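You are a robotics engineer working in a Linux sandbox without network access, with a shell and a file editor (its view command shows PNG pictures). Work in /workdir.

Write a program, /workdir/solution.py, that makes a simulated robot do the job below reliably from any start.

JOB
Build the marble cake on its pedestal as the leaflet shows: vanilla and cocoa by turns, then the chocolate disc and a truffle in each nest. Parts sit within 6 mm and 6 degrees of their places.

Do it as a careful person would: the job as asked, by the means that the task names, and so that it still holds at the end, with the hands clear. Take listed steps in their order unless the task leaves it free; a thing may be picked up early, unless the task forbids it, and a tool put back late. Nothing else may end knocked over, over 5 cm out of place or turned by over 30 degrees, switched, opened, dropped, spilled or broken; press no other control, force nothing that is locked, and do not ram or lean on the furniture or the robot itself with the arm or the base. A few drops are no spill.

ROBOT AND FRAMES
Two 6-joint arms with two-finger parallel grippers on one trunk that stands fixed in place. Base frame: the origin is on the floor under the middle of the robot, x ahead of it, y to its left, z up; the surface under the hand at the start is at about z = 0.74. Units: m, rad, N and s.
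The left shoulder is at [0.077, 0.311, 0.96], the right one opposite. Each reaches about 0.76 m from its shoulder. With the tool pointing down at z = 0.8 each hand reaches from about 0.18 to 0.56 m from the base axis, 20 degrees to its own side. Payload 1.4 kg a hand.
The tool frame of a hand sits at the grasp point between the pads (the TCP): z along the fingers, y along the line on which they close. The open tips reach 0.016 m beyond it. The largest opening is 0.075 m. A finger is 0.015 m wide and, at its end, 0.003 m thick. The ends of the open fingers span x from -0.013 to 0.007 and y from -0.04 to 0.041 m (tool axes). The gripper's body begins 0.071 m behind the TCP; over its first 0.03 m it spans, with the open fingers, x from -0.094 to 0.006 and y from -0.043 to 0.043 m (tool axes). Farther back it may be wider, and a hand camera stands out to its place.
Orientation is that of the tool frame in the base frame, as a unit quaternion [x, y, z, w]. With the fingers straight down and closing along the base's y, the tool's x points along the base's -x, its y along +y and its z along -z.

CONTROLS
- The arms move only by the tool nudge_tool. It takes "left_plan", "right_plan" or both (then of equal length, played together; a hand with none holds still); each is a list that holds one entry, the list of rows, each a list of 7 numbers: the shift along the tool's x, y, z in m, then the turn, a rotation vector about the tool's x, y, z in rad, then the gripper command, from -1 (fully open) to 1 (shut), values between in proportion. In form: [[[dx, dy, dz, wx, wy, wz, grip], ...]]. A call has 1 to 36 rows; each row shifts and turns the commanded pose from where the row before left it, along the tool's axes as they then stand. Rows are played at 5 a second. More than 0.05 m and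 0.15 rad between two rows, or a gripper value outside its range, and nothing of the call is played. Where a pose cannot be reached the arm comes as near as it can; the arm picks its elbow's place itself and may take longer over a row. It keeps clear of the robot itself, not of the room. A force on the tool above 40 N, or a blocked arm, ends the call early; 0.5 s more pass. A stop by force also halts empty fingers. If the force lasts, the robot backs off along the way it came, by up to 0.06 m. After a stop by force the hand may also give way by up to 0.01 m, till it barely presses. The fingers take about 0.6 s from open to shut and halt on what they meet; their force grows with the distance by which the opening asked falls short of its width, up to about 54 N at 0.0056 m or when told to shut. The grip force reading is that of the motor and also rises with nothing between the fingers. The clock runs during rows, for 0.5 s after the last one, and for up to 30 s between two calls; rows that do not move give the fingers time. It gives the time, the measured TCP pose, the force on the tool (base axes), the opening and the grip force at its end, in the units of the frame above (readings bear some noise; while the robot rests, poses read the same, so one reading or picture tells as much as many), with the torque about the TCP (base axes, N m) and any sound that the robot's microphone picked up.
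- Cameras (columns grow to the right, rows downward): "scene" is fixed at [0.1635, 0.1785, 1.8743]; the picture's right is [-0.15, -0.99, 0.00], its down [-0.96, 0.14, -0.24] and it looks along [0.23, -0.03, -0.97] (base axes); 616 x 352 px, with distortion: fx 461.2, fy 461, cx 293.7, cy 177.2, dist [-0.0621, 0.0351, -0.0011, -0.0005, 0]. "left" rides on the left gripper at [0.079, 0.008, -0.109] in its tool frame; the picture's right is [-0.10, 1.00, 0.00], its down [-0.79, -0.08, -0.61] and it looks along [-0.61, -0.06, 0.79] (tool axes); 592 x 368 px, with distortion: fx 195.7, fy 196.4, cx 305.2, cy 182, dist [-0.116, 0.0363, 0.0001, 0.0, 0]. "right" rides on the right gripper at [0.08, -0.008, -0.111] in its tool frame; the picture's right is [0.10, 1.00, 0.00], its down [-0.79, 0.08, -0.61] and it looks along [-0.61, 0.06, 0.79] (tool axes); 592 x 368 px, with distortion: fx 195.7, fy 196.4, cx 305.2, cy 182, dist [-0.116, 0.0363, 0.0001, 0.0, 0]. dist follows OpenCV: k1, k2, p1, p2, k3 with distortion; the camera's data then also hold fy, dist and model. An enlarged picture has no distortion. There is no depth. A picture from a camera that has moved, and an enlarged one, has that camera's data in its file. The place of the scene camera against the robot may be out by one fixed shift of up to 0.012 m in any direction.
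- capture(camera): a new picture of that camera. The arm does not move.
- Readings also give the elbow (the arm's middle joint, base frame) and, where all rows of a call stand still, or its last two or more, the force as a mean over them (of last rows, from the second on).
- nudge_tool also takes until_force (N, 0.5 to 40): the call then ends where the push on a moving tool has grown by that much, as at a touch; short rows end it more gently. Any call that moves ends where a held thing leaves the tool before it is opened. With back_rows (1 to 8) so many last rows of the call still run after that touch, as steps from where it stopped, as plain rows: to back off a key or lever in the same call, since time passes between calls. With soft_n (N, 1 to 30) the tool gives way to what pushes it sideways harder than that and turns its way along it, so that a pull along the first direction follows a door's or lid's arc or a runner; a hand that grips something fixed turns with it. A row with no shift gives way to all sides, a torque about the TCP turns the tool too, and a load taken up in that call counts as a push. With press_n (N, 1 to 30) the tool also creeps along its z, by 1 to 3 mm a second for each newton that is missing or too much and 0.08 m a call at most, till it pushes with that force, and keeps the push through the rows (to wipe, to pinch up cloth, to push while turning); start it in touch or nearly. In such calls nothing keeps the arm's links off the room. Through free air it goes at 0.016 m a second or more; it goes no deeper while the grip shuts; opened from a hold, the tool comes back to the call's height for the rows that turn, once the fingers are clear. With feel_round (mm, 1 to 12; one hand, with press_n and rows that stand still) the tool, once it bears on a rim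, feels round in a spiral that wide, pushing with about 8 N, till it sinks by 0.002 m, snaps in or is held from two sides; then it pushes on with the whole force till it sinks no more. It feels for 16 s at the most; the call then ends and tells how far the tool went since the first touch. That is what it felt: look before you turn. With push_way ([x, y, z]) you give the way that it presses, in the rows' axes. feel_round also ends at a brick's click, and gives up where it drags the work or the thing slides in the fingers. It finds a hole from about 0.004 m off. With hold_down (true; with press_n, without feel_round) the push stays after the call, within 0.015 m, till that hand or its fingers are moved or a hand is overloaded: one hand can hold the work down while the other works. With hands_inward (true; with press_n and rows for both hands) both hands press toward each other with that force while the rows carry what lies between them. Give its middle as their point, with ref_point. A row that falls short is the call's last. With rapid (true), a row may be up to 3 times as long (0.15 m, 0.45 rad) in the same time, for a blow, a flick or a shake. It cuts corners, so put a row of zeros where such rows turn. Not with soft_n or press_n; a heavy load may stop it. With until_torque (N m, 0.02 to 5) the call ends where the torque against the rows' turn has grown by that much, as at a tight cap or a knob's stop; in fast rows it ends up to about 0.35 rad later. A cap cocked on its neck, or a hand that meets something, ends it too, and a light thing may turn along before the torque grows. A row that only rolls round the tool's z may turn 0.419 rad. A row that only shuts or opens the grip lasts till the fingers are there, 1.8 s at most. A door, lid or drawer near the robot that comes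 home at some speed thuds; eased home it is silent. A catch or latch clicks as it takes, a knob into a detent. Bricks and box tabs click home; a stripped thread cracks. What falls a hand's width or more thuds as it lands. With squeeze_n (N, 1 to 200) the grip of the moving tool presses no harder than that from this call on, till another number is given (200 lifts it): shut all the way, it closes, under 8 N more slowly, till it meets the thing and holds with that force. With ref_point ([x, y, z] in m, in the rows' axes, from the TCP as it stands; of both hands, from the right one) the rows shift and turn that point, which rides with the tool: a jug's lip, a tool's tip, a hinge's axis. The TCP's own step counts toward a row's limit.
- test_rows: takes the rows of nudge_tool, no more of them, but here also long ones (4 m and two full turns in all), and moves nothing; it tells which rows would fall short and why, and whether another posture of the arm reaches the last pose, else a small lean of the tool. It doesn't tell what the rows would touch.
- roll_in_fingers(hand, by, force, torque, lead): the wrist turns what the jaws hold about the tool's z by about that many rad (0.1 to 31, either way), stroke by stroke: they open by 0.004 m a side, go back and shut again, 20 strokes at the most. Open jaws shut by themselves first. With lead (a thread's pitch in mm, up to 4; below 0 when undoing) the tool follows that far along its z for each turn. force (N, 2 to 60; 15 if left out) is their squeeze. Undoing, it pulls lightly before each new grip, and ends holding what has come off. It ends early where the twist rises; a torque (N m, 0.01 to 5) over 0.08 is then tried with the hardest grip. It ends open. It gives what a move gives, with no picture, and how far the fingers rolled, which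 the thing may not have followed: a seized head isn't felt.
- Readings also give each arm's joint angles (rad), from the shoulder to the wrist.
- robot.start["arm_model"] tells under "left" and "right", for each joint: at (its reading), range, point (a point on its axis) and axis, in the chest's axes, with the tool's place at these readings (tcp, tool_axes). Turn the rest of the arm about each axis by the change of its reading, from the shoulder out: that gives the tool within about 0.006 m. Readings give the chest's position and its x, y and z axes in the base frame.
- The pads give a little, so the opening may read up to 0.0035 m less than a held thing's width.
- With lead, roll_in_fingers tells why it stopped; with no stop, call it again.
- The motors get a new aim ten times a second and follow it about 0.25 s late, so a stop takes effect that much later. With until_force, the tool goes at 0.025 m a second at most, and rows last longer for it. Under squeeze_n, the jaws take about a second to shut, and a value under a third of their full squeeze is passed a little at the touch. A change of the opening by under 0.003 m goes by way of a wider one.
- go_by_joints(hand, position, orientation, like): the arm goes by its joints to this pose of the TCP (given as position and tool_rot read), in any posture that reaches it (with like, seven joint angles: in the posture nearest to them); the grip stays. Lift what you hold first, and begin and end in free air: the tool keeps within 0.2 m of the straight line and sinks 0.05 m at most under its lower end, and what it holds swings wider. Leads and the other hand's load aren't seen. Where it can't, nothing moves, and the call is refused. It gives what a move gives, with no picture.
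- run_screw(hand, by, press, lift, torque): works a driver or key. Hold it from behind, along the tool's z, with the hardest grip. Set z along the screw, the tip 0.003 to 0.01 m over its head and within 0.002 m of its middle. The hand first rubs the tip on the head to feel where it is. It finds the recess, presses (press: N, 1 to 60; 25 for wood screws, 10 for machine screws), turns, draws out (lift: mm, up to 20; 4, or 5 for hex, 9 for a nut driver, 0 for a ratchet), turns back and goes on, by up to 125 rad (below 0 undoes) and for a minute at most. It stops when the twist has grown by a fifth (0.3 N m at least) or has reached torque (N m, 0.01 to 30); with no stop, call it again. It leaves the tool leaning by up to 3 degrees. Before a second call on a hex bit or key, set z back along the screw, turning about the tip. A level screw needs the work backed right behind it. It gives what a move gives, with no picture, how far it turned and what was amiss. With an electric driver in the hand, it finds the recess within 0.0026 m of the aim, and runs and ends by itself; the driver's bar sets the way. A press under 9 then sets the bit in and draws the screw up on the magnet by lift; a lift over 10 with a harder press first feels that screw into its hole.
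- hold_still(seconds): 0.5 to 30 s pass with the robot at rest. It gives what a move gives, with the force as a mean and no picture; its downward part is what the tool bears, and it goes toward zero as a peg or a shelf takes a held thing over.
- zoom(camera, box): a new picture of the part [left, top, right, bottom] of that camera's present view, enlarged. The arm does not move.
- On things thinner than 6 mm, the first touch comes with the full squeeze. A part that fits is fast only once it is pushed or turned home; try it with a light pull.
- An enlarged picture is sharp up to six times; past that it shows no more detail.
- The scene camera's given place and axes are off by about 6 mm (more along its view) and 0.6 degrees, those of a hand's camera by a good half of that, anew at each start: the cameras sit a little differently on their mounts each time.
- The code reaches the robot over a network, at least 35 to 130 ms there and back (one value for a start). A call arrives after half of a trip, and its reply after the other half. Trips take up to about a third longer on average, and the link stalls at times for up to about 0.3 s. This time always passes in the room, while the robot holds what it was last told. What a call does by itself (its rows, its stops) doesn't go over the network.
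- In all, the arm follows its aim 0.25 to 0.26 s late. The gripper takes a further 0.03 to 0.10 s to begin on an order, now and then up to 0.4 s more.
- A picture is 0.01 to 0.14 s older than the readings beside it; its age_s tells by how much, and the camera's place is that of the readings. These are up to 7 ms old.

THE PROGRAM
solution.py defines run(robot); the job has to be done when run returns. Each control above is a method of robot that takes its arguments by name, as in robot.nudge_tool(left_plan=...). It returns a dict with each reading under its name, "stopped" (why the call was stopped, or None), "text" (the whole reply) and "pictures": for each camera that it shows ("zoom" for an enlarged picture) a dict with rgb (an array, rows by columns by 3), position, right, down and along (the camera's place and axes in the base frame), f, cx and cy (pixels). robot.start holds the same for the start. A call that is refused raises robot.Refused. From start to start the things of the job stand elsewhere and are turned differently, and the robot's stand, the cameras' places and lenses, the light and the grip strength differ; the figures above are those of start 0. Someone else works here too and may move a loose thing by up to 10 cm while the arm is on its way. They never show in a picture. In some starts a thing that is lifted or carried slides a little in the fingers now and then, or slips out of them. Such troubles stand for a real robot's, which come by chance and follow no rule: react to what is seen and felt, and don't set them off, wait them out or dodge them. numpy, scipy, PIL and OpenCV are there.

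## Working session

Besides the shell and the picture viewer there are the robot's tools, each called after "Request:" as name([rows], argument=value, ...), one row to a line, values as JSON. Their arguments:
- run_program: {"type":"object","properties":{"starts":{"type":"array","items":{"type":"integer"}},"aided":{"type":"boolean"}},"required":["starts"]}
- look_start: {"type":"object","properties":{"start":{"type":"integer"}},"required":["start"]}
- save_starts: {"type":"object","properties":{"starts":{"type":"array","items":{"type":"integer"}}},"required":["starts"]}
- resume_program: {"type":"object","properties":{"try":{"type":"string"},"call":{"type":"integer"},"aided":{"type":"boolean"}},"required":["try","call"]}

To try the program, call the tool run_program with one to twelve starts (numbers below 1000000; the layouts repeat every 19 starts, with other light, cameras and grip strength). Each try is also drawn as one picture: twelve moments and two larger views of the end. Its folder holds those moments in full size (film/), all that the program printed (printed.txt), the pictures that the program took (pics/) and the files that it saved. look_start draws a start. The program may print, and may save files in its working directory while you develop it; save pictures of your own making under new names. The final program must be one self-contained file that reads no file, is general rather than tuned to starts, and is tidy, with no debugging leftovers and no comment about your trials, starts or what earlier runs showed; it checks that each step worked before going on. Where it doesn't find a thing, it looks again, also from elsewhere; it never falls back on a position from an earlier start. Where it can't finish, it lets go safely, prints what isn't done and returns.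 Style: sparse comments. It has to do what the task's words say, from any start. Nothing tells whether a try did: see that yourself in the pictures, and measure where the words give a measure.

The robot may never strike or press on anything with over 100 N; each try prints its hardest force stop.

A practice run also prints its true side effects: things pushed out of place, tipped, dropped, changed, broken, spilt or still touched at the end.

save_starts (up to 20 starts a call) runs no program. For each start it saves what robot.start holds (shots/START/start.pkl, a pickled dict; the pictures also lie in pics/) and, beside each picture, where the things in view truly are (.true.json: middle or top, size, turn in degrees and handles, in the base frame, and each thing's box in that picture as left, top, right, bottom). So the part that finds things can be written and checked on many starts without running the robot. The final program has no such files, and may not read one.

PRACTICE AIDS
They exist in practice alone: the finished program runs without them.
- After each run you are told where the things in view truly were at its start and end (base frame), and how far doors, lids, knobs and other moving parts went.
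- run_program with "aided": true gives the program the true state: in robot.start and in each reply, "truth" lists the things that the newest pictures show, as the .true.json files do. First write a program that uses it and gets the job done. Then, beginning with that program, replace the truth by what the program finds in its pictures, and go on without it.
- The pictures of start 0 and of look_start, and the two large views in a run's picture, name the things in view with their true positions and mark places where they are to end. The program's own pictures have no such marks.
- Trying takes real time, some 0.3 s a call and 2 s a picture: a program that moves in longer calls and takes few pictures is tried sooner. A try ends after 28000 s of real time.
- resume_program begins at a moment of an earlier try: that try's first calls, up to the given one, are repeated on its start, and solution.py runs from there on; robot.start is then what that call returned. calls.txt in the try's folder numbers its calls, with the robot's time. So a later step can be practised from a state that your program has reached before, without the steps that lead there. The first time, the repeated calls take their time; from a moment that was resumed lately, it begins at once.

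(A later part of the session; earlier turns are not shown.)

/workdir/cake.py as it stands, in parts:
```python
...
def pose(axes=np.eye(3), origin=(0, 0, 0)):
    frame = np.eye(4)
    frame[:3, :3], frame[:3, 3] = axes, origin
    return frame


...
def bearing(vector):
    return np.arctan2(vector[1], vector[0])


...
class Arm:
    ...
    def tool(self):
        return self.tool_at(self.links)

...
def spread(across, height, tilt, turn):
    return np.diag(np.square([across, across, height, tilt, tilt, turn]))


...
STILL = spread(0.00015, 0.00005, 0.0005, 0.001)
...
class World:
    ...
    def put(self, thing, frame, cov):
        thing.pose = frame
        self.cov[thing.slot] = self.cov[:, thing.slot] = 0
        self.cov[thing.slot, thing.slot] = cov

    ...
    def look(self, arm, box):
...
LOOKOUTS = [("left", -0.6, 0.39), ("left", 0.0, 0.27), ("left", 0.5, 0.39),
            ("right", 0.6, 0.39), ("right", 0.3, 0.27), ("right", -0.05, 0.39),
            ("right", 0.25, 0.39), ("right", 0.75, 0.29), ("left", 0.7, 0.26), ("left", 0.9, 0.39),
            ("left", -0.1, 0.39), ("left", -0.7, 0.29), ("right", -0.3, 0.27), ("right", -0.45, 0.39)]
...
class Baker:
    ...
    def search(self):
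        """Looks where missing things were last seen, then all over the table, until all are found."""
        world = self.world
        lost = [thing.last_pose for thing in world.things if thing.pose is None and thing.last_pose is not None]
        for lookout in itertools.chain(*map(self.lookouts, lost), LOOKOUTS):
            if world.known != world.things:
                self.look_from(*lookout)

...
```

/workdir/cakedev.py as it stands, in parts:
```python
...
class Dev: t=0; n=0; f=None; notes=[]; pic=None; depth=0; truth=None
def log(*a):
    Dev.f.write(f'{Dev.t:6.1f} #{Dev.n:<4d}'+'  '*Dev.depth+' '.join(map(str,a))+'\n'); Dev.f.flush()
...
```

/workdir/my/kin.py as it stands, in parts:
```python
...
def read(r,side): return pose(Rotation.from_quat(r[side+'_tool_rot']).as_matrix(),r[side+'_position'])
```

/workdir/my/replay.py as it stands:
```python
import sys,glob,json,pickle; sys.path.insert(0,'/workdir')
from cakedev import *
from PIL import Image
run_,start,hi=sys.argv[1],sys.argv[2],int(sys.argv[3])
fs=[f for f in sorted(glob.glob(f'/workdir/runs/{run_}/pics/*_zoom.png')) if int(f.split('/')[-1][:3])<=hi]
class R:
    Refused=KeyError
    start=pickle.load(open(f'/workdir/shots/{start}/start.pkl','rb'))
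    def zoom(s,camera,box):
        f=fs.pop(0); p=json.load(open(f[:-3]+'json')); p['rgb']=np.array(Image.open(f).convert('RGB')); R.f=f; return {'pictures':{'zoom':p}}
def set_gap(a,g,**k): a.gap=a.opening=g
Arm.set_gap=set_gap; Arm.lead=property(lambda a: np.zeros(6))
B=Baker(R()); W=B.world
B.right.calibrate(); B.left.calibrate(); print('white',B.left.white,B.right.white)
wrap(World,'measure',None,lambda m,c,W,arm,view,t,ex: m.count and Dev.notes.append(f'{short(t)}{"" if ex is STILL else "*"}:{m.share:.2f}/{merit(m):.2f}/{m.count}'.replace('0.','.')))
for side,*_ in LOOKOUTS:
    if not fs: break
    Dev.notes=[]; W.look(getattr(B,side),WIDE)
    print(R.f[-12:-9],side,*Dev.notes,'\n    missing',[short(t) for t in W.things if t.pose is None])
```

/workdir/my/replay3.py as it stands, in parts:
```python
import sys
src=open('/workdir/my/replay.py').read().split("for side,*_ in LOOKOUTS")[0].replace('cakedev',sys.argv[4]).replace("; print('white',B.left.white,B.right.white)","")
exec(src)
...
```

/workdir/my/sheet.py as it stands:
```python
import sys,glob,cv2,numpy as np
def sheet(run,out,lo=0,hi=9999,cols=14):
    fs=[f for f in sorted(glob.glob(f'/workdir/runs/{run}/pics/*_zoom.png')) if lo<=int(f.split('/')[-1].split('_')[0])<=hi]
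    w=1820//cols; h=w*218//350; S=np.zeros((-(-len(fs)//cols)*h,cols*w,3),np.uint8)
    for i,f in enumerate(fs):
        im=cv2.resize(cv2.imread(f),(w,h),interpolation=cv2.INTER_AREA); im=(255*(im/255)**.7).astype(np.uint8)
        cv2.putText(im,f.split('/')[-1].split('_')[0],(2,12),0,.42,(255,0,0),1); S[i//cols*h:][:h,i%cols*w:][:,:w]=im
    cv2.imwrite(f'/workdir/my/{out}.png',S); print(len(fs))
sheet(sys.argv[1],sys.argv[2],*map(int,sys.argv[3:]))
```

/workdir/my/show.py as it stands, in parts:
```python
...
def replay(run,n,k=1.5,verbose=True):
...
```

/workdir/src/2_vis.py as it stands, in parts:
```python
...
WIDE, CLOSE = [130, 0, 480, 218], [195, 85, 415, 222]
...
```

Request:
run_program(starts=[136,137,138,139,140,141,142,143,144,145,146,147], aided=false)

```text
start 136: the program ran to its end; ended at 651 s after 483 calls; force stops 0; side effects: none; picture: runs/023_start136/film.png
truly, at the start (base frame, m): cake pedestal middle [0.364, 0.204, 0.76], turned -90.0 degrees; large vanilla ring middle [0.271, 0.587, 0.758], turned -95.0 degrees; small cocoa ring middle [0.259, 0.025, 0.758], turned -90.0 degrees; vanilla core middle [0.289, -0.258, 0.754], turned 8.0 degrees; large cocoa ring middle [0.257, 0.432, 0.758], turned -95.0 degrees; small vanilla ring middle [0.259, -0.095, 0.758], turned -90.0 degrees; cocoa core middle [0.414, -0.111, 0.758], turned -94.0 degrees; large vanilla ring middle [0.426, 0.573, 0.758], turned -95.0 degrees; small cocoa ring middle [0.379, 0.025, 0.758], turned -90.0 degrees; vanilla core middle [0.297, -0.181, 0.758], turned 64.0 degrees; marbled chocolate disc middle [0.412, 0.418, 0.761], turned -95.0 degrees; pink truffle middle [0.472, 0.047, 0.755], turned -90.0 degrees; pink truffle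 middle [0.472, -0.008, 0.755], turned -90.0 degrees; pink truffle middle [0.472, -0.063, 0.755], turned -90.0 degrees; pink truffle middle [0.472, -0.118, 0.755], turned -90.0 degrees; pink truffle middle [0.472, -0.173, 0.755], turned -90.0 degrees
truly, at the end (base frame, m): cake pedestal middle [0.364, 0.204, 0.76], turned -90.0 degrees; large vanilla ring middle [0.363, 0.204, 0.794], turned 116.0 degrees; small cocoa ring middle [0.364, 0.204, 0.794], turned -45.0 degrees; vanilla core middle [0.363, 0.204, 0.85], turned 42.0 degrees; large cocoa ring middle [0.363, 0.203, 0.822], turned -168.0 degrees; small vanilla ring middle [0.363, 0.204, 0.822], turned -43.0 degrees; cocoa core middle [0.362, 0.204, 0.822], turned -35.0 degrees; large vanilla ring middle [0.363, 0.204, 0.85], turned -156.0 degrees; small cocoa ring middle [0.363, 0.205, 0.85], turned -73.0 degrees; vanilla core middle [0.364, 0.205, 0.794], turned 154.0 degrees; marbled chocolate disc middle [0.361, 0.201, 0.881], turned -163.0 degrees; pink truffle middle [0.376, 0.245, 0.881], turned -88.0 degrees; pink truffle middle [0.324, 0.229, 0.881], turned -73.0 degrees; pink truffle middle [0.408, 0.2, 0.881], turned -45.0 degrees; pink truffle middle [0.324, 0.175, 0.881], turned -63.0 degrees; pink truffle middle [0.374, 0.158, 0.881], turned -43.0 degrees

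start 137: the program ran to its end; ended at 737 s after 534 calls; force stops 0; side effects: none; picture: runs/023_start137/film.png
truly, at the start (base frame, m): cake pedestal middle [0.443, 0.175, 0.76], turned -87.0 degrees; large vanilla ring middle [0.387, 0.524, 0.758], turned -90.0 degrees; small cocoa ring middle [0.359, -0.025, 0.758], turned -90.0 degrees; vanilla core middle [0.404, -0.33, 0.754], turned -177.0 degrees; large cocoa ring middle [0.386, 0.368, 0.758], turned -90.0 degrees; small vanilla ring middle [0.359, -0.145, 0.758], turned -90.0 degrees; cocoa core middle [0.546, -0.361, 0.754], turned -126.0 degrees; large vanilla ring middle [0.543, 0.523, 0.758], turned -90.0 degrees; small cocoa ring middle [0.479, -0.025, 0.758], turned -90.0 degrees; vanilla core middle [0.377, -0.238, 0.758], turned -31.0 degrees; marbled chocolate disc middle [0.542, 0.367, 0.761], turned -90.0 degrees; pink truffle middle [0.572, -0.003, 0.755], turned -90.0 degrees; pink truffle middle [0.572, -0.058, 0.755], turned -90.0 degrees; pink truffle middle [0.572, -0.113, 0.755], turned -90.0 degrees; pink truffle middle [0.572, -0.168, 0.755], turned -90.0 degrees; pink truffle middle [0.58, -0.277, 0.751], turned 127.0 degrees
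truly, at the end (base frame, m): cake pedestal middle [0.443, 0.175, 0.76], turned -87.0 degrees; large vanilla ring middle [0.442, 0.175, 0.794], turned -152.0 degrees; small cocoa ring middle [0.443, 0.175, 0.794], turned -74.0 degrees; vanilla core middle [0.443, 0.177, 0.85], turned -52.0 degrees; large cocoa ring middle [0.442, 0.176, 0.822], turned -121.0 degrees; small vanilla ring middle [0.443, 0.175, 0.822], turned -73.0 degrees; cocoa core middle [0.444, 0.175, 0.822], turned -35.0 degrees; large vanilla ring middle [0.443, 0.174, 0.85], turned -165.0 degrees; small cocoa ring middle [0.443, 0.176, 0.85], turned -76.0 degrees; vanilla core middle [0.444, 0.176, 0.794], turned 42.0 degrees; marbled chocolate disc middle [0.442, 0.174, 0.881], turned -163.0 degrees; pink truffle middle [0.458, 0.217, 0.881], turned -44.0 degrees; pink truffle middle [0.406, 0.201, 0.881], turned -78.0 degrees; pink truffle middle [0.488, 0.173, 0.881], turned -46.0 degrees; pink truffle middle [0.404, 0.148, 0.881], turned -46.0 degrees; pink truffle middle [0.456, 0.13, 0.881], turned -126.0 degrees

start 138: the program ran to its end; ended at 657 s after 488 calls; force stops 0; side effects: none; picture: runs/023_start138/film.png
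truly, at the start (base frame, m): cake pedestal middle [0.311, 0.151, 0.76], turned 167.0 degrees; large vanilla ring middle [0.264, 0.516, 0.758], turned -88.0 degrees; small cocoa ring middle [0.259, -0.025, 0.758], turned -90.0 degrees; vanilla core middle [0.41, -0.125, 0.758], turned 139.0 degrees; large cocoa ring middle [0.27, 0.36, 0.758], turned -88.0 degrees; small vanilla ring middle [0.259, -0.145, 0.758], turned -90.0 degrees; cocoa core middle [0.424, -0.333, 0.754], turned -47.0 degrees; large vanilla ring middle [0.42, 0.522, 0.758], turned -88.0 degrees; small cocoa ring middle [0.379, -0.025, 0.758], turned -90.0 degrees; vanilla core middle [0.338, -0.336, 0.754], turned -173.0 degrees; marbled chocolate disc middle [0.426, 0.366, 0.761], turned -88.0 degrees; pink truffle middle [0.472, -0.003, 0.755], turned -90.0 degrees; pink truffle middle [0.492, -0.046, 0.755], turned 89.0 degrees; pink truffle middle [0.472, -0.113, 0.755], turned -90.0 degrees; pink truffle middle [0.472, -0.168, 0.755], turned -90.0 degrees; pink truffle middle [0.447, -0.23, 0.755], turned -150.0 degrees
truly, at the end (base frame, m): cake pedestal middle [0.311, 0.151, 0.76], turned 168.0 degrees; large vanilla ring middle [0.31, 0.151, 0.794], turned -177.0 degrees; small cocoa ring middle [0.312, 0.152, 0.794], turned -59.0 degrees; vanilla core middle [0.312, 0.152, 0.794], turned -145.0 degrees; large cocoa ring middle [0.31, 0.151, 0.822], turned -177.0 degrees; small vanilla ring middle [0.311, 0.151, 0.822], turned -58.0 degrees; cocoa core middle [0.312, 0.15, 0.822], turned 56.0 degrees; large vanilla ring middle [0.31, 0.15, 0.85], turned -149.0 degrees; small cocoa ring middle [0.31, 0.15, 0.85], turned -91.0 degrees; vanilla core middle [0.312, 0.151, 0.85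], turned -86.0 degrees; marbled chocolate disc middle [0.31, 0.151, 0.881], turned -16.0 degrees; pink truffle middle [0.324, 0.195, 0.881], turned -76.0 degrees; pink truffle middle [0.272, 0.176, 0.881], turned 43.0 degrees; pink truffle middle [0.357, 0.152, 0.881], turned -89.0 degrees; pink truffle middle [0.275, 0.122, 0.881], turned -91.0 degrees; pink truffle middle [0.325, 0.108, 0.881], turned -126.0 degrees

start 139: the program ran to its end; ended at 658 s after 498 calls; force stops 0; side effects: none; picture: runs/023_start139/film.png
truly, at the start (base frame, m): cake pedestal middle [0.378, 0.156, 0.76], turned -92.0 degrees; large vanilla ring middle [0.256, 0.528, 0.758], turned -88.0 degrees; small cocoa ring middle [0.259, -0.025, 0.758], turned -90.0 degrees; vanilla core middle [0.306, -0.16, 0.758], turned -66.0 degrees; large cocoa ring middle [0.262, 0.372, 0.758], turned -88.0 degrees; small vanilla ring middle [0.428, -0.328, 0.754], turned 100.0 degrees; cocoa core middle [0.266, -0.302, 0.754], turned 18.0 degrees; large vanilla ring middle [0.412, 0.534, 0.758], turned -88.0 degrees; small cocoa ring middle [0.379, -0.025, 0.758], turned -90.0 degrees; vanilla core middle [0.377, -0.211, 0.758], turned -97.0 degrees; marbled chocolate disc middle [0.418, 0.378, 0.761], turned -88.0 degrees; pink truffle middle [0.463, -0.023, 0.755], turned -173.0 degrees; pink truffle middle [0.472, -0.058, 0.755], turned -90.0 degrees; pink truffle middle [0.472, -0.113, 0.755], turned -90.0 degrees; pink truffle middle [0.481, -0.163, 0.755], turned 56.0 degrees; pink truffle middle [0.472, -0.223, 0.755], turned -90.0 degrees
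truly, at the end (base frame, m): cake pedestal middle [0.378, 0.156, 0.76], turned -92.0 degrees; large vanilla ring middle [0.377, 0.155, 0.794], turned -179.0 degrees; small cocoa ring middle [0.378, 0.156, 0.794], turned -61.0 degrees; vanilla core middle [0.377, 0.156, 0.794], turned -35.0 degrees; large cocoa ring middle [0.378, 0.156, 0.822], turned -162.0 degrees; small vanilla ring middle [0.379, 0.157, 0.822], turned 178.0 degrees; large vanilla ring middle [0.378, 0.156, 0.85], turned -147.0 degrees; small cocoa ring middle [0.379, 0.157, 0.85], turned -75.0 degrees; vanilla core middle [0.379, 0.158, 0.85], turned -35.0 degrees; marbled chocolate disc middle [0.378, 0.156, 0.881], turned -91.0 degrees; pink truffle middle [0.393, 0.201, 0.881], turned -97.0 degrees; pink truffle middle [0.341, 0.183, 0.881], turned -46.0 degrees; pink truffle middle [0.423, 0.155, 0.881], turned -32.0 degrees; pink truffle middle [0.34, 0.13, 0.881], turned 115.0 degrees; pink truffle middle [0.393, 0.112, 0.881], turned -30.0 degrees; large ring tray middle [0.337, 0.453, 0.745], turned -88.0 degrees

start 140: the program ran to its end; ended at 687 s after 512 calls; force stops 0; side effects: none; picture: runs/023_start140/film.png
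truly, at the start (base frame, m): cake pedestal middle [0.434, 0.155, 0.76], turned -90.0 degrees; large vanilla ring middle [0.329, 0.514, 0.758], turned -88.0 degrees; small cocoa ring middle [0.309, -0.025, 0.758], turned -90.0 degrees; vanilla core middle [0.41, -0.12, 0.758], turned -26.0 degrees; large cocoa ring middle [0.335, 0.358, 0.758], turned -88.0 degrees; small vanilla ring middle [0.314, -0.163, 0.758], turned 5.0 degrees; cocoa core middle [0.344, -0.352, 0.754], turned -109.0 degrees; large vanilla ring middle [0.485, 0.52, 0.758], turned -88.0 degrees; small cocoa ring middle [0.429, -0.025, 0.758], turned -90.0 degrees; vanilla core middle [0.523, -0.306, 0.754], turned -74.0 degrees; marbled chocolate disc middle [0.491, 0.365, 0.761], turned -88.0 degrees; pink truffle middle [0.522, -0.003, 0.755], turned -90.0 degrees; pink truffle middle [0.54, -0.071, 0.755], turned -162.0 degrees; pink truffle middle [0.522, -0.113, 0.755], turned -90.0 degrees; pink truffle middle [0.522, -0.168, 0.755], turned -90.0 degrees; pink truffle middle [0.509, -0.237, 0.755], turned 136.0 degrees
truly, at the end (base frame, m): cake pedestal middle [0.434, 0.155, 0.76], turned -90.0 degrees; large vanilla ring middle [0.433, 0.154, 0.794], turned -148.0 degrees; small cocoa ring middle [0.434, 0.154, 0.794], turned -60.0 degrees; vanilla core middle [0.434, 0.154, 0.794], turned 28.0 degrees; large cocoa ring middle [0.434, 0.155, 0.822], turned -133.0 degrees; small vanilla ring middle [0.434, 0.154, 0.822], turned 37.0 degrees; cocoa core middle [0.433, 0.155, 0.822], turned -22.0 degrees; large vanilla ring middle [0.434, 0.154, 0.85], turned -133.0 degrees; small cocoa ring middle [0.435, 0.155, 0.85], turned -45.0 degrees; vanilla core middle [0.434, 0.155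, 0.85], turned -14.0 degrees; marbled chocolate disc middle [0.434, 0.155, 0.881], turned -89.0 degrees; pink truffle middle [0.447, 0.199, 0.881], turned -47.0 degrees; pink truffle middle [0.397, 0.181, 0.881], turned -120.0 degrees; pink truffle middle [0.479, 0.157, 0.881], turned -32.0 degrees; pink truffle middle [0.398, 0.128, 0.881], turned -45.0 degrees; pink truffle middle [0.45, 0.112, 0.881], turned 120.0 degrees

start 141: the program ran to its end; ended at 701 s after 515 calls; force stops 0; side effects: none; picture: runs/023_start141/film.png
truly, at the start (base frame, m): cake pedestal middle [0.361, 0.169, 0.76], turned -89.0 degrees; large vanilla ring middle [0.281, 0.536, 0.758], turned -93.0 degrees; small cocoa ring middle [0.259, -0.025, 0.758], turned -90.0 degrees; vanilla core middle [0.405, -0.135, 0.758], turned -86.0 degrees; large cocoa ring middle [0.273, 0.38, 0.758], turned -93.0 degrees; small vanilla ring middle [0.259, -0.145, 0.758], turned -90.0 degrees; cocoa core middle [0.255, -0.231, 0.758], turned -88.0 degrees; large vanilla ring middle [0.437, 0.528, 0.758], turned -93.0 degrees; small cocoa ring middle [0.379, -0.025, 0.758], turned -90.0 degrees; vanilla core middle [0.441, -0.307, 0.754], turned -39.0 degrees; marbled chocolate disc middle [0.429, 0.372, 0.761], turned -93.0 degrees; pink truffle middle [0.45, -0.009, 0.755], turned 17.0 degrees; pink truffle middle [0.472, -0.058, 0.755], turned -90.0 degrees; pink truffle middle [0.472, -0.113, 0.755], turned -90.0 degrees; pink truffle middle [0.472, -0.168, 0.755], turned -90.0 degrees; pink truffle middle [0.472, -0.223, 0.755], turned -90.0 degrees
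truly, at the end (base frame, m): cake pedestal middle [0.361, 0.169, 0.76], turned -89.0 degrees; large vanilla ring middle [0.36, 0.169, 0.794], turned -168.0 degrees; small cocoa ring middle [0.36, 0.168, 0.794], turned -43.0 degrees; vanilla core middle [0.361, 0.168, 0.794], turned 21.0 degrees; large cocoa ring middle [0.36, 0.17, 0.822], turned 177.0 degrees; small vanilla ring middle [0.36, 0.168, 0.822], turned -42.0 degrees; large vanilla ring middle [0.362, 0.168, 0.85], turned -152.0 degrees; small cocoa ring middle [0.362, 0.168, 0.85], turned -74.0 degrees; vanilla core middle [0.362, 0.169, 0.85], turned 34.0 degrees; marbled chocolate disc middle [0.361, 0.169, 0.881], turned -90.0 degrees; pink truffle middle [0.375, 0.213, 0.881], turned 18.0 degrees; pink truffle middle [0.324, 0.195, 0.881], turned -60.0 degrees; pink truffle middle [0.407, 0.17, 0.881], turned -30.0 degrees; pink truffle middle [0.323, 0.141, 0.881], turned -58.0 degrees; pink truffle middle [0.376, 0.127, 0.881], turned -28.0 degrees; large ring tray middle [0.355, 0.454, 0.745], turned -93.0 degrees

start 142: the program ran to its end; ended at 623 s after 468 calls; force stops 0; side effects: none; picture: runs/023_start142/film.png
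truly, at the start (base frame, m): cake pedestal middle [0.378, 0.223, 0.76], turned -93.0 degrees; large vanilla ring middle [0.256, 0.578, 0.758], turned -87.0 degrees; small cocoa ring middle [0.259, 0.025, 0.758], turned -90.0 degrees; vanilla core middle [0.376, -0.078, 0.758], turned -90.0 degrees; large cocoa ring middle [0.265, 0.422, 0.758], turned -87.0 degrees; small vanilla ring middle [0.273, -0.129, 0.758], turned 146.0 degrees; cocoa core middle [0.385, -0.156, 0.758], turned 54.0 degrees; large vanilla ring middle [0.412, 0.587, 0.758], turned -87.0 degrees; small cocoa ring middle [0.379, 0.025, 0.758], turned -90.0 degrees; vanilla core middle [0.453, -0.25, 0.754], turned 63.0 degrees; marbled chocolate disc middle [0.421, 0.431, 0.761], turned -87.0 degrees; pink truffle middle [0.472, 0.047, 0.755], turned -90.0 degrees; pink truffle middle [0.472, -0.008, 0.755], turned -90.0 degrees; pink truffle middle [0.472, -0.063, 0.755], turned -90.0 degrees; pink truffle middle [0.472, -0.118, 0.755], turned -90.0 degrees; pink truffle middle [0.472, -0.173, 0.755], turned -90.0 degrees
truly, at the end (base frame, m): cake pedestal middle [0.378, 0.223, 0.76], turned -93.0 degrees; large vanilla ring middle [0.378, 0.223, 0.794], turned -163.0 degrees; small cocoa ring middle [0.379, 0.224, 0.794], turned -44.0 degrees; vanilla core middle [0.379, 0.223, 0.794], turned -60.0 degrees; large cocoa ring middle [0.377, 0.223, 0.822], turned -162.0 degrees; small vanilla ring middle [0.378, 0.223, 0.822], turned -152.0 degrees; cocoa core middle [0.377, 0.224, 0.822], turned 145.0 degrees; large vanilla ring middle [0.378, 0.224, 0.85], turned -147.0 degrees; small cocoa ring middle [0.378, 0.222, 0.85], turned -60.0 degrees; vanilla core middle [0.379, 0.222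, 0.85], turned 155.0 degrees; marbled chocolate disc middle [0.378, 0.223, 0.881], turned -89.0 degrees; pink truffle middle [0.393, 0.267, 0.881], turned -74.0 degrees; pink truffle middle [0.34, 0.25, 0.881], turned -76.0 degrees; pink truffle middle [0.424, 0.223, 0.881], turned -46.0 degrees; pink truffle middle [0.34, 0.196, 0.881], turned -60.0 degrees; pink truffle middle [0.393, 0.179, 0.881], turned -46.0 degrees

start 143: the program ran to its end; ended at 694 s after 509 calls; force stops 0; side effects: none; picture: runs/023_start143/film.png
truly, at the start (base frame, m): cake pedestal middle [0.466, 0.218, 0.76], turned -95.0 degrees; large vanilla ring middle [0.388, 0.562, 0.758], turned -90.0 degrees; small cocoa ring middle [0.359, 0.025, 0.758], turned -90.0 degrees; vanilla core middle [0.354, -0.176, 0.758], turned 7.0 degrees; large cocoa ring middle [0.387, 0.406, 0.758], turned -90.0 degrees; small vanilla ring middle [0.359, -0.095, 0.758], turned -90.0 degrees; cocoa core middle [0.469, -0.251, 0.754], turned -168.0 degrees; large vanilla ring middle [0.544, 0.561, 0.758], turned -90.0 degrees; small cocoa ring middle [0.461, 0.04, 0.758], turned -176.0 degrees; vanilla core middle [0.467, -0.146, 0.758], turned 3.0 degrees; marbled chocolate disc middle [0.543, 0.405, 0.761], turned -90.0 degrees; pink truffle middle [0.572, 0.047, 0.755], turned -90.0 degrees; pink truffle middle [0.572, -0.063, 0.755], turned -90.0 degrees; pink truffle middle [0.572, -0.118, 0.755], turned -90.0 degrees; pink truffle middle [0.569, -0.197, 0.755], turned -7.0 degrees; small ring tray middle [0.454, -0.063, 0.745], turned -90.0 degrees
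truly, at the end (base frame, m): cake pedestal middle [0.466, 0.218, 0.76], turned -95.0 degrees; large vanilla ring middle [0.466, 0.217, 0.794], turned -135.0 degrees; small cocoa ring middle [0.466, 0.218, 0.794], turned -60.0 degrees; vanilla core middle [0.467, 0.218, 0.794], turned 38.0 degrees; large cocoa ring middle [0.465, 0.218, 0.822], turned -119.0 degrees; small vanilla ring middle [0.466, 0.217, 0.822], turned -69.0 degrees; cocoa core middle [0.466, 0.217, 0.822], turned -106.0 degrees; large vanilla ring middle [0.466, 0.219, 0.85], turned -151.0 degrees; small cocoa ring middle [0.465, 0.217, 0.85], turned -146.0 degrees; vanilla core middle [0.466, 0.218, 0.85], turned 64.0 degrees; marbled chocolate disc middle [0.466, 0.217, 0.881], turned -90.0 degrees; pink truffle middle [0.481, 0.261, 0.881], turned -74.0 degrees; pink truffle middle [0.43, 0.245, 0.881], turned -22.0 degrees; pink truffle middle [0.512, 0.216, 0.881], turned -15.0 degrees; pink truffle middle [0.429, 0.192, 0.881], turned -76.0 degrees; pink truffle middle [0.48, 0.173, 0.881], turned 27.0 degrees

start 144: the program ran to its end; ended at 630 s after 479 calls; force stops 0; side effects: none; picture: runs/023_start144/film.png
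truly, at the start (base frame, m): cake pedestal middle [0.418, 0.262, 0.76], turned -96.0 degrees; large vanilla ring middle [0.311, 0.621, 0.758], turned -85.0 degrees; small cocoa ring middle [0.309, 0.075, 0.758], turned -90.0 degrees; vanilla core middle [0.463, -0.076, 0.758], turned 114.0 degrees; large cocoa ring middle [0.324, 0.466, 0.758], turned -85.0 degrees; small vanilla ring middle [0.347, -0.25, 0.754], turned 80.0 degrees; cocoa core middle [0.489, -0.202, 0.754], turned 124.0 degrees; large vanilla ring middle [0.467, 0.634, 0.758], turned -85.0 degrees; small cocoa ring middle [0.429, 0.075, 0.758], turned -90.0 degrees; vanilla core middle [0.336, -0.026, 0.758], turned 57.0 degrees; marbled chocolate disc middle [0.479, 0.479, 0.761], turned -85.0 degrees; pink truffle middle [0.522, 0.097, 0.755], turned -90.0 degrees; pink truffle middle [0.522, 0.042, 0.755], turned -90.0 degrees; pink truffle middle [0.522, -0.013, 0.755], turned -90.0 degrees; pink truffle middle [0.522, -0.068, 0.755], turned -90.0 degrees; pink truffle middle [0.522, -0.123, 0.755], turned -90.0 degrees
truly, at the end (base frame, m): cake pedestal middle [0.418, 0.262, 0.76], turned -96.0 degrees; large vanilla ring middle [0.418, 0.262, 0.794], turned -149.0 degrees; small cocoa ring middle [0.417, 0.262, 0.794], turned -59.0 degrees; vanilla core middle [0.419, 0.264, 0.85], turned 159.0 degrees; large cocoa ring middle [0.418, 0.262, 0.822], turned -85.0 degrees; small vanilla ring middle [0.418, 0.261, 0.822], turned 172.0 degrees; cocoa core middle [0.418, 0.261, 0.822], turned -176.0 degrees; large vanilla ring middle [0.418, 0.261, 0.85], turned -101.0 degrees; small cocoa ring middle [0.418, 0.262, 0.85], turned -59.0 degrees; vanilla core middle [0.418, 0.263,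 0.794], turned 87.0 degrees; marbled chocolate disc middle [0.418, 0.262, 0.881], turned -90.0 degrees; pink truffle middle [0.431, 0.305, 0.881], turned -75.0 degrees; pink truffle middle [0.38, 0.288, 0.881], turned -76.0 degrees; pink truffle middle [0.464, 0.261, 0.881], turned -46.0 degrees; pink truffle middle [0.38, 0.234, 0.881], turned -48.0 degrees; pink truffle middle [0.432, 0.219, 0.881], turned -47.0 degrees

start 145: the program ran to its end; ended at 672 s after 474 calls; force stops 0; side effects: none; picture: runs/023_start145/film.png
truly, at the start (base frame, m): cake pedestal middle [0.434, 0.255, 0.76], turned -90.0 degrees; large vanilla ring middle [0.326, 0.608, 0.758], turned -90.0 degrees; small cocoa ring middle [0.309, 0.075, 0.758], turned -90.0 degrees; vanilla core middle [0.497, -0.205, 0.754], turned 26.0 degrees; large cocoa ring middle [0.326, 0.452, 0.758], turned -90.0 degrees; small vanilla ring middle [0.309, -0.045, 0.758], turned -90.0 degrees; cocoa core middle [0.419, -0.066, 0.758], turned -65.0 degrees; large vanilla ring middle [0.482, 0.608, 0.758], turned -90.0 degrees; small cocoa ring middle [0.424, 0.046, 0.758], turned 64.0 degrees; vanilla core middle [0.398, -0.198, 0.754], turned 0.0 degrees; marbled chocolate disc middle [0.482, 0.452, 0.761], turned -90.0 degrees; pink truffle middle [0.522, 0.097, 0.755], turned -90.0 degrees; pink truffle middle [0.522, 0.042, 0.755], turned -90.0 degrees; pink truffle middle [0.522, -0.013, 0.755], turned -90.0 degrees; pink truffle middle [0.522, -0.068, 0.755], turned -90.0 degrees; pink truffle middle [0.526, -0.145, 0.755], turned -160.0 degrees
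truly, at the end (base frame, m): cake pedestal middle [0.434, 0.255, 0.76], turned -90.0 degrees; large vanilla ring middle [0.433, 0.254, 0.794], turned -151.0 degrees; small cocoa ring middle [0.434, 0.255, 0.794], turned -46.0 degrees; vanilla core middle [0.432, 0.256, 0.85], turned 102.0 degrees; large cocoa ring middle [0.434, 0.256, 0.822], turned -136.0 degrees; small vanilla ring middle [0.433, 0.255, 0.822], turned -45.0 degrees; cocoa core middle [0.434, 0.255, 0.822], turned -34.0 degrees; large vanilla ring middle [0.434, 0.254, 0.85], turned -106.0 degrees; small cocoa ring middle [0.433, 0.254, 0.85], turned 96.0 degrees; vanilla core middle [0.434, 0.255, 0.794], turned 76.0 degrees; marbled chocolate disc middle [0.433, 0.256, 0.881], turned -90.0 degrees; pink truffle middle [0.447, 0.3, 0.881], turned -74.0 degrees; pink truffle middle [0.395, 0.283, 0.881], turned -61.0 degrees; pink truffle middle [0.48, 0.255, 0.881], turned -46.0 degrees; pink truffle middle [0.396, 0.228, 0.881], turned -59.0 degrees; pink truffle middle [0.448, 0.212, 0.881], turned -115.0 degrees

start 146: the program ran to its end; ended at 569 s after 436 calls; force stops 0; side effects: none; picture: runs/023_start146/film.png
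truly, at the start (base frame, m): cake pedestal middle [0.419, 0.272, 0.76], turned -92.0 degrees; large vanilla ring middle [0.325, 0.628, 0.758], turned -94.0 degrees; small cocoa ring middle [0.309, 0.075, 0.758], turned -90.0 degrees; vanilla core middle [0.454, -0.037, 0.758], turned -104.0 degrees; large cocoa ring middle [0.313, 0.473, 0.758], turned -94.0 degrees; small vanilla ring middle [0.309, -0.045, 0.758], turned -90.0 degrees; cocoa core middle [0.401, -0.118, 0.758], turned -75.0 degrees; large vanilla ring middle [0.48, 0.616, 0.758], turned -94.0 degrees; small cocoa ring middle [0.429, 0.075, 0.758], turned -90.0 degrees; vanilla core middle [0.454, -0.274, 0.754], turned -58.0 degrees; marbled chocolate disc middle [0.468, 0.461, 0.761], turned -94.0 degrees; pink truffle middle [0.513, 0.081, 0.755], turned 170.0 degrees; pink truffle middle [0.509, 0.03, 0.755], turned -111.0 degrees; pink truffle middle [0.527, -0.022, 0.755], turned 8.0 degrees; pink truffle middle [0.51, -0.07, 0.755], turned -164.0 degrees; pink truffle middle [0.518, -0.138, 0.755], turned 145.0 degrees
truly, at the end (base frame, m): cake pedestal middle [0.419, 0.272, 0.76], turned -92.0 degrees; large vanilla ring middle [0.419, 0.271, 0.794], turned 173.0 degrees; small cocoa ring middle [0.418, 0.273, 0.794], turned -46.0 degrees; large cocoa ring middle [0.419, 0.271, 0.822], turned -155.0 degrees; small vanilla ring middle [0.419, 0.272, 0.822], turned -31.0 degrees; cocoa core middle [0.42, 0.273, 0.822], turned -27.0 degrees; large vanilla ring middle [0.419, 0.274, 0.85], turned -155.0 degrees; small cocoa ring middle [0.418, 0.274, 0.85], turned -59.0 degrees; vanilla core middle [0.419, 0.274, 0.85], turned 31.0 degrees; marbled chocolate disc middle [0.419,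 0.272, 0.881], turned -90.0 degrees; pink truffle middle [0.432, 0.316, 0.881], turned -175.0 degrees; pink truffle middle [0.381, 0.301, 0.881], turned -95.0 degrees; pink truffle middle [0.465, 0.273, 0.881], turned 83.0 degrees; pink truffle middle [0.382, 0.245, 0.881], turned -150.0 degrees; pink truffle middle [0.433, 0.23, 0.881], turned 116.0 degrees; large ring tray middle [0.397, 0.544, 0.745], turned -94.0 degrees

start 147: the program ran to its end; ended at 691 s after 500 calls; force stops 0; side effects: none; picture: runs/023_start147/film.png
truly, at the start (base frame, m): cake pedestal middle [0.384, 0.205, 0.76], turned -90.0 degrees; large vanilla ring middle [0.265, 0.57, 0.758], turned -89.0 degrees; small cocoa ring middle [0.259, 0.025, 0.758], turned -90.0 degrees; vanilla core middle [0.24, -0.254, 0.754], turned -1.0 degrees; large cocoa ring middle [0.267, 0.414, 0.758], turned -89.0 degrees; small vanilla ring middle [0.259, -0.095, 0.758], turned -90.0 degrees; cocoa core middle [0.363, -0.131, 0.758], turned -65.0 degrees; large vanilla ring middle [0.421, 0.572, 0.758], turned -89.0 degrees; small cocoa ring middle [0.379, 0.025, 0.758], turned -90.0 degrees; vanilla core middle [0.334, -0.253, 0.754], turned -43.0 degrees; marbled chocolate disc middle [0.423, 0.416, 0.761], turned -89.0 degrees; pink truffle middle [0.472, 0.047, 0.755], turned -90.0 degrees; pink truffle middle [0.495, 0.0, 0.755], turned -117.0 degrees; pink truffle middle [0.472, -0.063, 0.755], turned -90.0 degrees; pink truffle middle [0.477, -0.156, 0.755], turned -7.0 degrees; pink truffle middle [0.461, -0.237, 0.751], turned -178.0 degrees
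truly, at the end (base frame, m): cake pedestal middle [0.384, 0.205, 0.76], turned -90.0 degrees; large vanilla ring middle [0.383, 0.204, 0.794], turned -165.0 degrees; small cocoa ring middle [0.383, 0.204, 0.794], turned -46.0 degrees; vanilla core middle [0.383, 0.205, 0.794], turned 105.0 degrees; large cocoa ring middle [0.384, 0.205, 0.822], turned -166.0 degrees; small vanilla ring middle [0.383, 0.206, 0.822], turned -43.0 degrees; cocoa core middle [0.384, 0.205, 0.822], turned 36.0 degrees; large vanilla ring middle [0.384, 0.205, 0.85], turned -135.0 degrees; small cocoa ring middle [0.384, 0.205, 0.85], turned -60.0 degrees; vanilla core middle [0.385, 0.205, 0.85], turned 19.0 degrees; marbled chocolate disc middle [0.383, 0.205, 0.881], turned -162.0 degrees; pink truffle middle [0.397, 0.249, 0.881], turned -106.0 degrees; pink truffle middle [0.346, 0.233, 0.881], turned -101.0 degrees; pink truffle middle [0.429, 0.205, 0.881], turned -49.0 degrees; pink truffle middle [0.345, 0.178, 0.881], turned 25.0 degrees; pink truffle middle [0.397, 0.162, 0.881], turned 151.0 degrees
```

```bash
cd /workdir; for d in runs/023_*; do echo $d go_by=$(grep -c go_by $d/calls.txt) printed=$(wc -c < $d/printed.txt) same=$(cmp -s $d/solution.py solution.py && echo y) at: $(grep go_by $d/calls.txt | awk '{print $1}' | tr '\n' ' '); done; python my/sheet.py 023_start136 a 315 540 12
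```

```text
runs/023_start136 go_by=4 printed=0 same=y at: 1 8 480 482
runs/023_start137 go_by=4 printed=0 same=y at: 1 8 531 533
runs/023_start138 go_by=4 printed=0 same=y at: 1 8 485 487
runs/023_start139 go_by=4 printed=0 same=y at: 1 8 495 497
runs/023_start140 go_by=4 printed=0 same=y at: 1 8 509 511
runs/023_start141 go_by=4 printed=0 same=y at: 1 8 512 514
runs/023_start142 go_by=4 printed=0 same=y at: 1 8 465 467
runs/023_start143 go_by=4 printed=0 same=y at: 1 8 506 508
runs/023_start144 go_by=4 printed=0 same=y at: 1 8 476 478
runs/023_start145 go_by=4 printed=0 same=y at: 1 8 471 473
runs/023_start146 go_by=4 printed=0 same=y at: 1 8 433 435
runs/023_start147 go_by=6 printed=0 same=y at: 1 8 165 168 497 499
63
```

View /workdir/my/a.png

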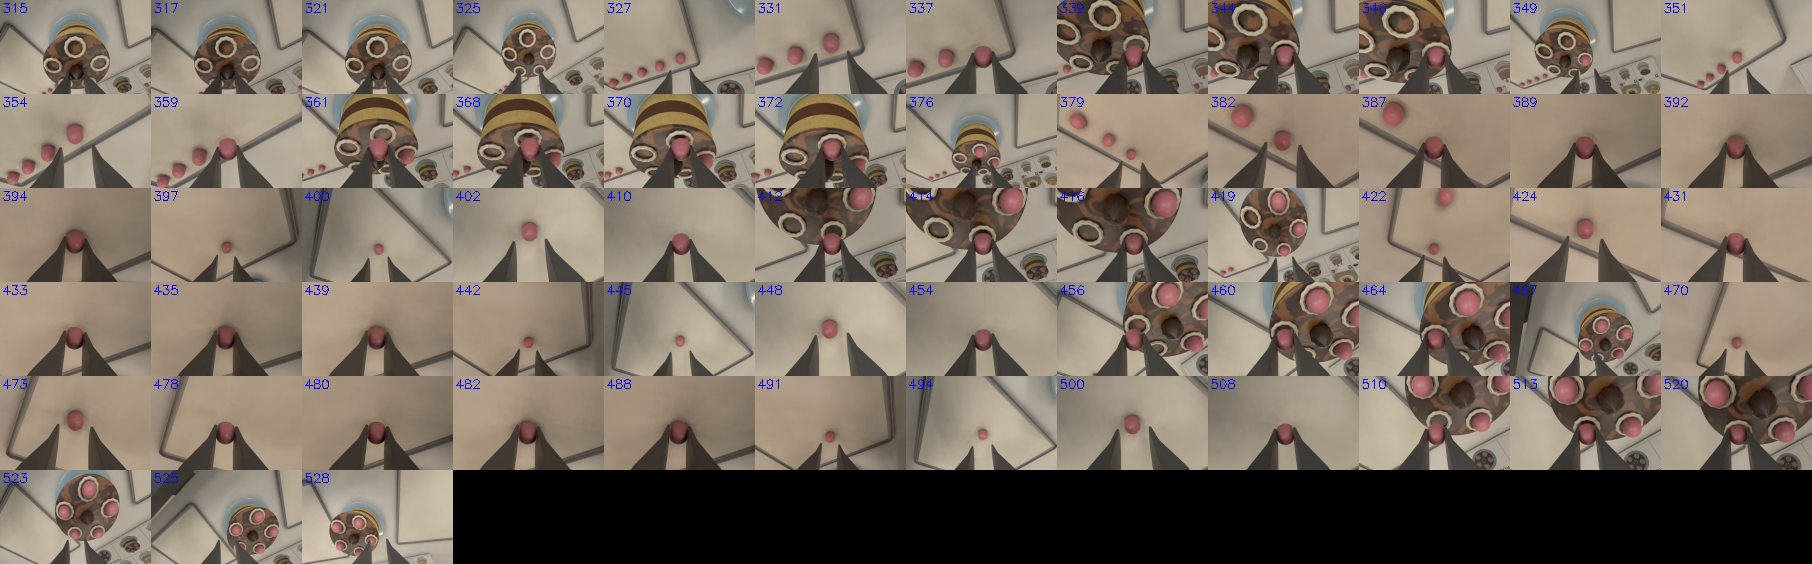

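Request:
save_starts(starts=[136])

```text
shots/136: start.pkl, pics/000_scene.true.json, pics/000_right.true.json, pics/000_left.true.json
```

```bash
cd /workdir && cat > my/replay4.py <<'E'
exec(open('/workdir/my/replay.py').read().split("for side,*_ in LOOKOUTS")[0])
np.set_printoptions(precision=1,suppress=True)
for side,*_ in LOOKOUTS[:3]: W.look(getattr(B,side),WIDE)
W.discover=lambda *a:None; W.map_ground=lambda *a:None
for t in W.things: W.put(t,None,0)
W.put(W.pedestal,pose(origin=[.364,.204,.74]),STILL)
for i in range(9): W.put(W.parts[i],pose(origin=[.363,.204,.78+.028*(i//3)]),spread(.0005,.0001,.001,.01))
W.built=W.parts[:10]; D=W.parts[9]; P=pose(origin=[.364,.204,.864])
for n in sys.argv[4:]:
    W.put(D,P,spread(.003,.0002,.002,.04))
    for k in range(2):
        fs[:]=[f'/workdir/runs/{run_}/pics/{n}_zoom.png']; Dev.notes=[]; B.left.opening=.03; W.look(B.left,WIDE)
    P=D.pose; print(n,1e3*(D.pose-W.pedestal.pose)[:2,3],round(np.degrees(bearing(D.pose[:3,0])),1),'tool',1e3*(B.left.tool[:3,3]-P[:3,3]),np.round(B.left.q,2).tolist(),*Dev.notes)
E
python my/replay4.py 023_start136 136 45 325 339 344 346 349 361 368 370 372 376 419 467 523 525 528
```

```text
white [144.6 135.  119. ] [127.8 111.   93.5]
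325 [-1.7  1.1] -1.3 tool [-1.7  1.5 74.4] [-0.33, 0.26, 1.45, -1.8, -0.01, -0.32] P0:1.00/1.00/69 D1:.85/.85/253 Lv2:.88/.88/25 Lc3:.57/.56/23 Lv4:.71/.70/17
339 [-1.5  0.2] -1.3 tool [ 8.1 42.6 45.9] [-0.19, 0.2, 1.63, -2.01, 0.0, -0.15] P0:.76/.76/17 D1:.89/.89/190
344 [-2.  -0.2] -1.5 tool [11.2 44.6 33.8] [-0.19, 0.22, 1.67, -2.07, 0.02, -0.16] P0:.82/.82/17 D1:.88/.88/173
346 [-2.  -0.3] -1.4 tool [11.7 44.2 28.4] [-0.19, 0.22, 1.68, -2.1, 0.02, -0.15] P0:.78/.77/18 D1:.89/.88/166 Lv4:.83/.83/12
349 [-1.7  0. ] -1.4 tool [10.4 45.7 67.7] [-0.19, 0.17, 1.58, -1.96, 0.02, -0.15] P0:.92/.92/79 D1:.91/.91/261 Lv2:.86/.86/36 Lc3:.87/.86/30 Lv4:.83/.83/29
361 [-1.6  0.4] -1.1 tool [-43.1  23.5  48. ] [-0.28, -0.06, 1.91, -2.13, -0.0, -0.12] P0:.90/.90/48 D1:.79/.79/205 Lv2:.96/.96/27 Lc3:.91/.91/43 Lv4:.95/.95/41
368 [-1.6  0.1] -1.4 tool [-39.1  29.8  38.9] [-0.28, -0.07, 1.96, -2.21, 0.03, -0.13] P0:.90/.90/51 D1:.84/.84/193 Lv2:.93/.93/28 Lc3:.95/.95/43 Lv4:.95/.95/42
370 [-1.5 -0.1] -1.4 tool [-39.6  29.5  36.3] [-0.28, -0.05, 1.96, -2.21, 0.02, -0.14] P0:.82/.81/55 D1:.82/.82/186 Lv2:.94/.94/33 Lc3:.95/.95/43 Lv4:.95/.95/42
372 [-1.3 -0. ] -1.2 tool [-38.9  27.8  29. ] [-0.28, -0.02, 1.96, -2.22, 0.02, -0.11] P0:.84/.84/62 D1:.86/.85/173 Lv2:.94/.94/36 Lc3:.93/.93/44 Lv4:.95/.95/42
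376 [-1.2 -1.7] -0.3 tool [-38.6  30.5  68. ] [-0.27, -0.07, 1.84, -2.06, 0.02, -0.11] P0:.96/.96/97 D1:.81/.81/239 Lv2:.95/.95/44 Lc3:.85/.85/41 Lv4:.93/.92/40
419 [-1.5 -1.1] -0.3 tool [42.1  0.7 64.7] [-0.29, 0.43, 1.25, -1.78, 0.03, -0.07] P0:1.00/1.00/13 D1:.78/.78/266
467 [-1.5 -1.6] -0.3 tool [-40.7 -22.3  65.2] [-0.48, 0.18, 1.58, -1.83, -0.0, -0.43] P0:1.00/1.00/74 D1:.76/.76/250 Lv2:.89/.88/35 Lc3:.81/.81/26 Lv4:.86/.86/28
523 [-2.2 -2.4] -0.8 tool [  8.7 -37.7  65.2] [-0.44, 0.37, 1.34, -1.79, 0.02, -0.2] P0:.96/.96/26 D1:.68/.68/275 D1*:.68/.68/275
525 [-2.4 -3.5] -1.0 tool [-42.3 -48.9  74.1] [-0.52, 0.38, 1.32, -1.59, 0.01, -0.02] P0:.97/.97/77 D1:.70/.70/236 D1*:.70/.70/236 Lv2:.78/.78/32 Lc3:.74/.74/23 Lv4:.87/.87/15
528 [-2. -3.] -0.8 tool [-4.9 67.7 79.2] [-0.12, 0.37, 1.32, -1.59, 0.02, -0.03] P0:.94/.94/70 D1:.61/.61/246 D1*:.61/.61/246 Lv2:.86/.86/35 Lc3:.58/.58/26 Lv4:.73/.73/37 Lv4*:.76/.76/37
```

```bash
cd /workdir && python - <<'E'
import glob,re,numpy as np
np.set_printoptions(precision=1,suppress=True,linewidth=200)
V=lambda s: np.array(s.split(),float)
rows=[];eps=[]
for f in sorted(glob.glob('runs/01[2457]_*/log.txt')):
    txt=open(f).read()
    for blk in re.findall(r'PLACE left.*?PLACED \w+',txt,re.S):
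        blk=blk[blk.rfind('PLACE left'):]
        if not re.search(r'PLACED t\d+$',blk) or V(re.search(r'\[(.*?)\]',blk)[1])[2]<860: continue
        ep=[];stage=0;looks=0
        for l in blk.split('\n'):
            if ' adj ' in l:
                a,b=[V(x) for x in re.findall(r'\[(.*?)\]',l)[:2]]
                if not stage and looks>1 and a[2]>2.8 and last=='look': stage=1
                if stage: ep.append((stage,a,b))
                last='adj'
            elif ' look ' in l:
                looks+=1; last='look'; stage+=stage>0
        if ep: eps.append(ep)
n=np.array([len(e) for e in eps]); print(len(eps),'steps',np.bincount(n))
lat=lambda v: np.hypot(*v[:2])
first=np.array([lat(e[0][2]) for e in eps]); worst=np.array([max(lat(s[2]) for s in e) for e in eps])
print('first',np.percentile(first,[50,80,90,97,100]),'worst',np.percentile(worst,[50,80,90,97,100]))
later=[s for e in eps for s in e[1:]]
def why(a): return ('L' if lat(a)>1.1 else '')+('Z' if abs(a[2])>1.3 else '')+('T' if np.hypot(*a[3:5])>35 else '')+('R' if abs(a[5])>60 else '')
from collections import defaultdict
D=defaultdict(list)
for s in later: D[s[0]>1,why(s[1])].append([lat(s[1]),lat(s[2]),abs(s[2][2])])
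for k,v in sorted(D.items()): v=np.array(v); print(k,len(v),'before',np.median(v[:,0]).round(1),'after',np.percentile(v[:,1],[50,90,100]),'z after',np.percentile(v[:,2],[50,100]))
for e in sorted(eps,key=lambda e:-max(lat(s[2]) for s in e))[:8]: print(*[f'{s[0]}{s[2][:3]}' for s in e])
E
```

```text
144 steps [ 0 78 34 19  3  4  5  1]
first [0.9 1.4 1.7 2.  3.6] worst [0.9 1.4 1.7 2.  3.6]
(False, 'L') 52 before 1.4 after [1.  1.5 1.8] z after [0.5 2.4]
(False, 'LZ') 23 before 1.4 after [0.9 1.4 2.9] z after [1.1 4.6]
(False, 'Z') 48 before 0.7 after [0.7 1.4 1.8] z after [1.8 4.4]
(True, 'L') 1 before 1.4 after [1.1 1.1 1.1] z after [0.5 0.5]
(True, 'LZ') 2 before 1.3 after [1.3 1.6 1.7] z after [2.5 2.8]
(True, 'Z') 2 before 0.9 after [0.6 0.7 0.7] z after [1.1 1.6]
1[2.6 2.5 3.7] 1[-2.1 -2.  -4.6] 1[ 0.6 -0.4 -1.5] 2[0.6 0.8 2.1] 2[-0.4 -0.4 -0.6] 4[-1.5 -0.7 -2.8] 5[-0.6 -0.9 -0.5]
1[-1.  -1.9 -0.7] 1[-0.9 -0.1 -0.5]
1[ 1.2 -1.7  3.6] 1[1.2 0.5 0.9] 1[ 0.8 -0.1  1.2]
1[ 2.  -0.4  0.5] 1[-1.2  0.2 -0.3] 1[-1.1  0.3 -0.1]
1[-0.1  2.  -0.4] 1[-0.8  0.3 -0.4]
1[ 0.8 -1.8  1.3] 1[ 0.8 -0.   1.1]
1[-1.8 -0.7 -0.4] 1[-1.1 -0.4 -0.4]
1[-1.9  0.3 -0.3] 1[-1.5  0.9 -0.4] 1[-1.3  1.2 -0.4] 1[-1.5  0.5 -0.2] 1[-1.4  0.3 -0.2] 1[-1.3  0.4 -0.3]
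```

```bash
cd /workdir && python my/sheet.py 023_start147 a 168 212 12; python my/sheet.py 023_start139 b 205 245 12;  python my/sheet.py 023_start141 c 210 250 12; python my/sheet.py 023_start146 e 80 118 12; python - <<'E'
import cv2,numpy as np
ims=[cv2.imread(f'/workdir/my/{n}.png') for n in 'abce']; s=np.full((8,ims[0].shape[1],3),255,np.uint8)
cv2.imwrite('/workdir/my/d.png',np.vstack([x for i in ims for x in (i,s)]))
E
sed -n 156,171p runs/023_start147/calls.txt | tr '\n' ';'
```

```text
11
13
13
11
156 214.2 s nudge_tool;157 214.3 s zoom;158 216.2 s nudge_tool;159 217.6 s nudge_tool;160 218.7 s nudge_tool;161 220.9 s nudge_tool;162 222.5 s nudge_tool;163 222.6 s zoom;164 225.3 s nudge_tool;165 226.1 s go_by_joints;166 227.3 s nudge_tool;167 228.7 s nudge_tool;168 229.5 s go_by_joints;169 231.9 s nudge_tool;170 232.0 s zoom;171 234.7 s nudge_tool;
```

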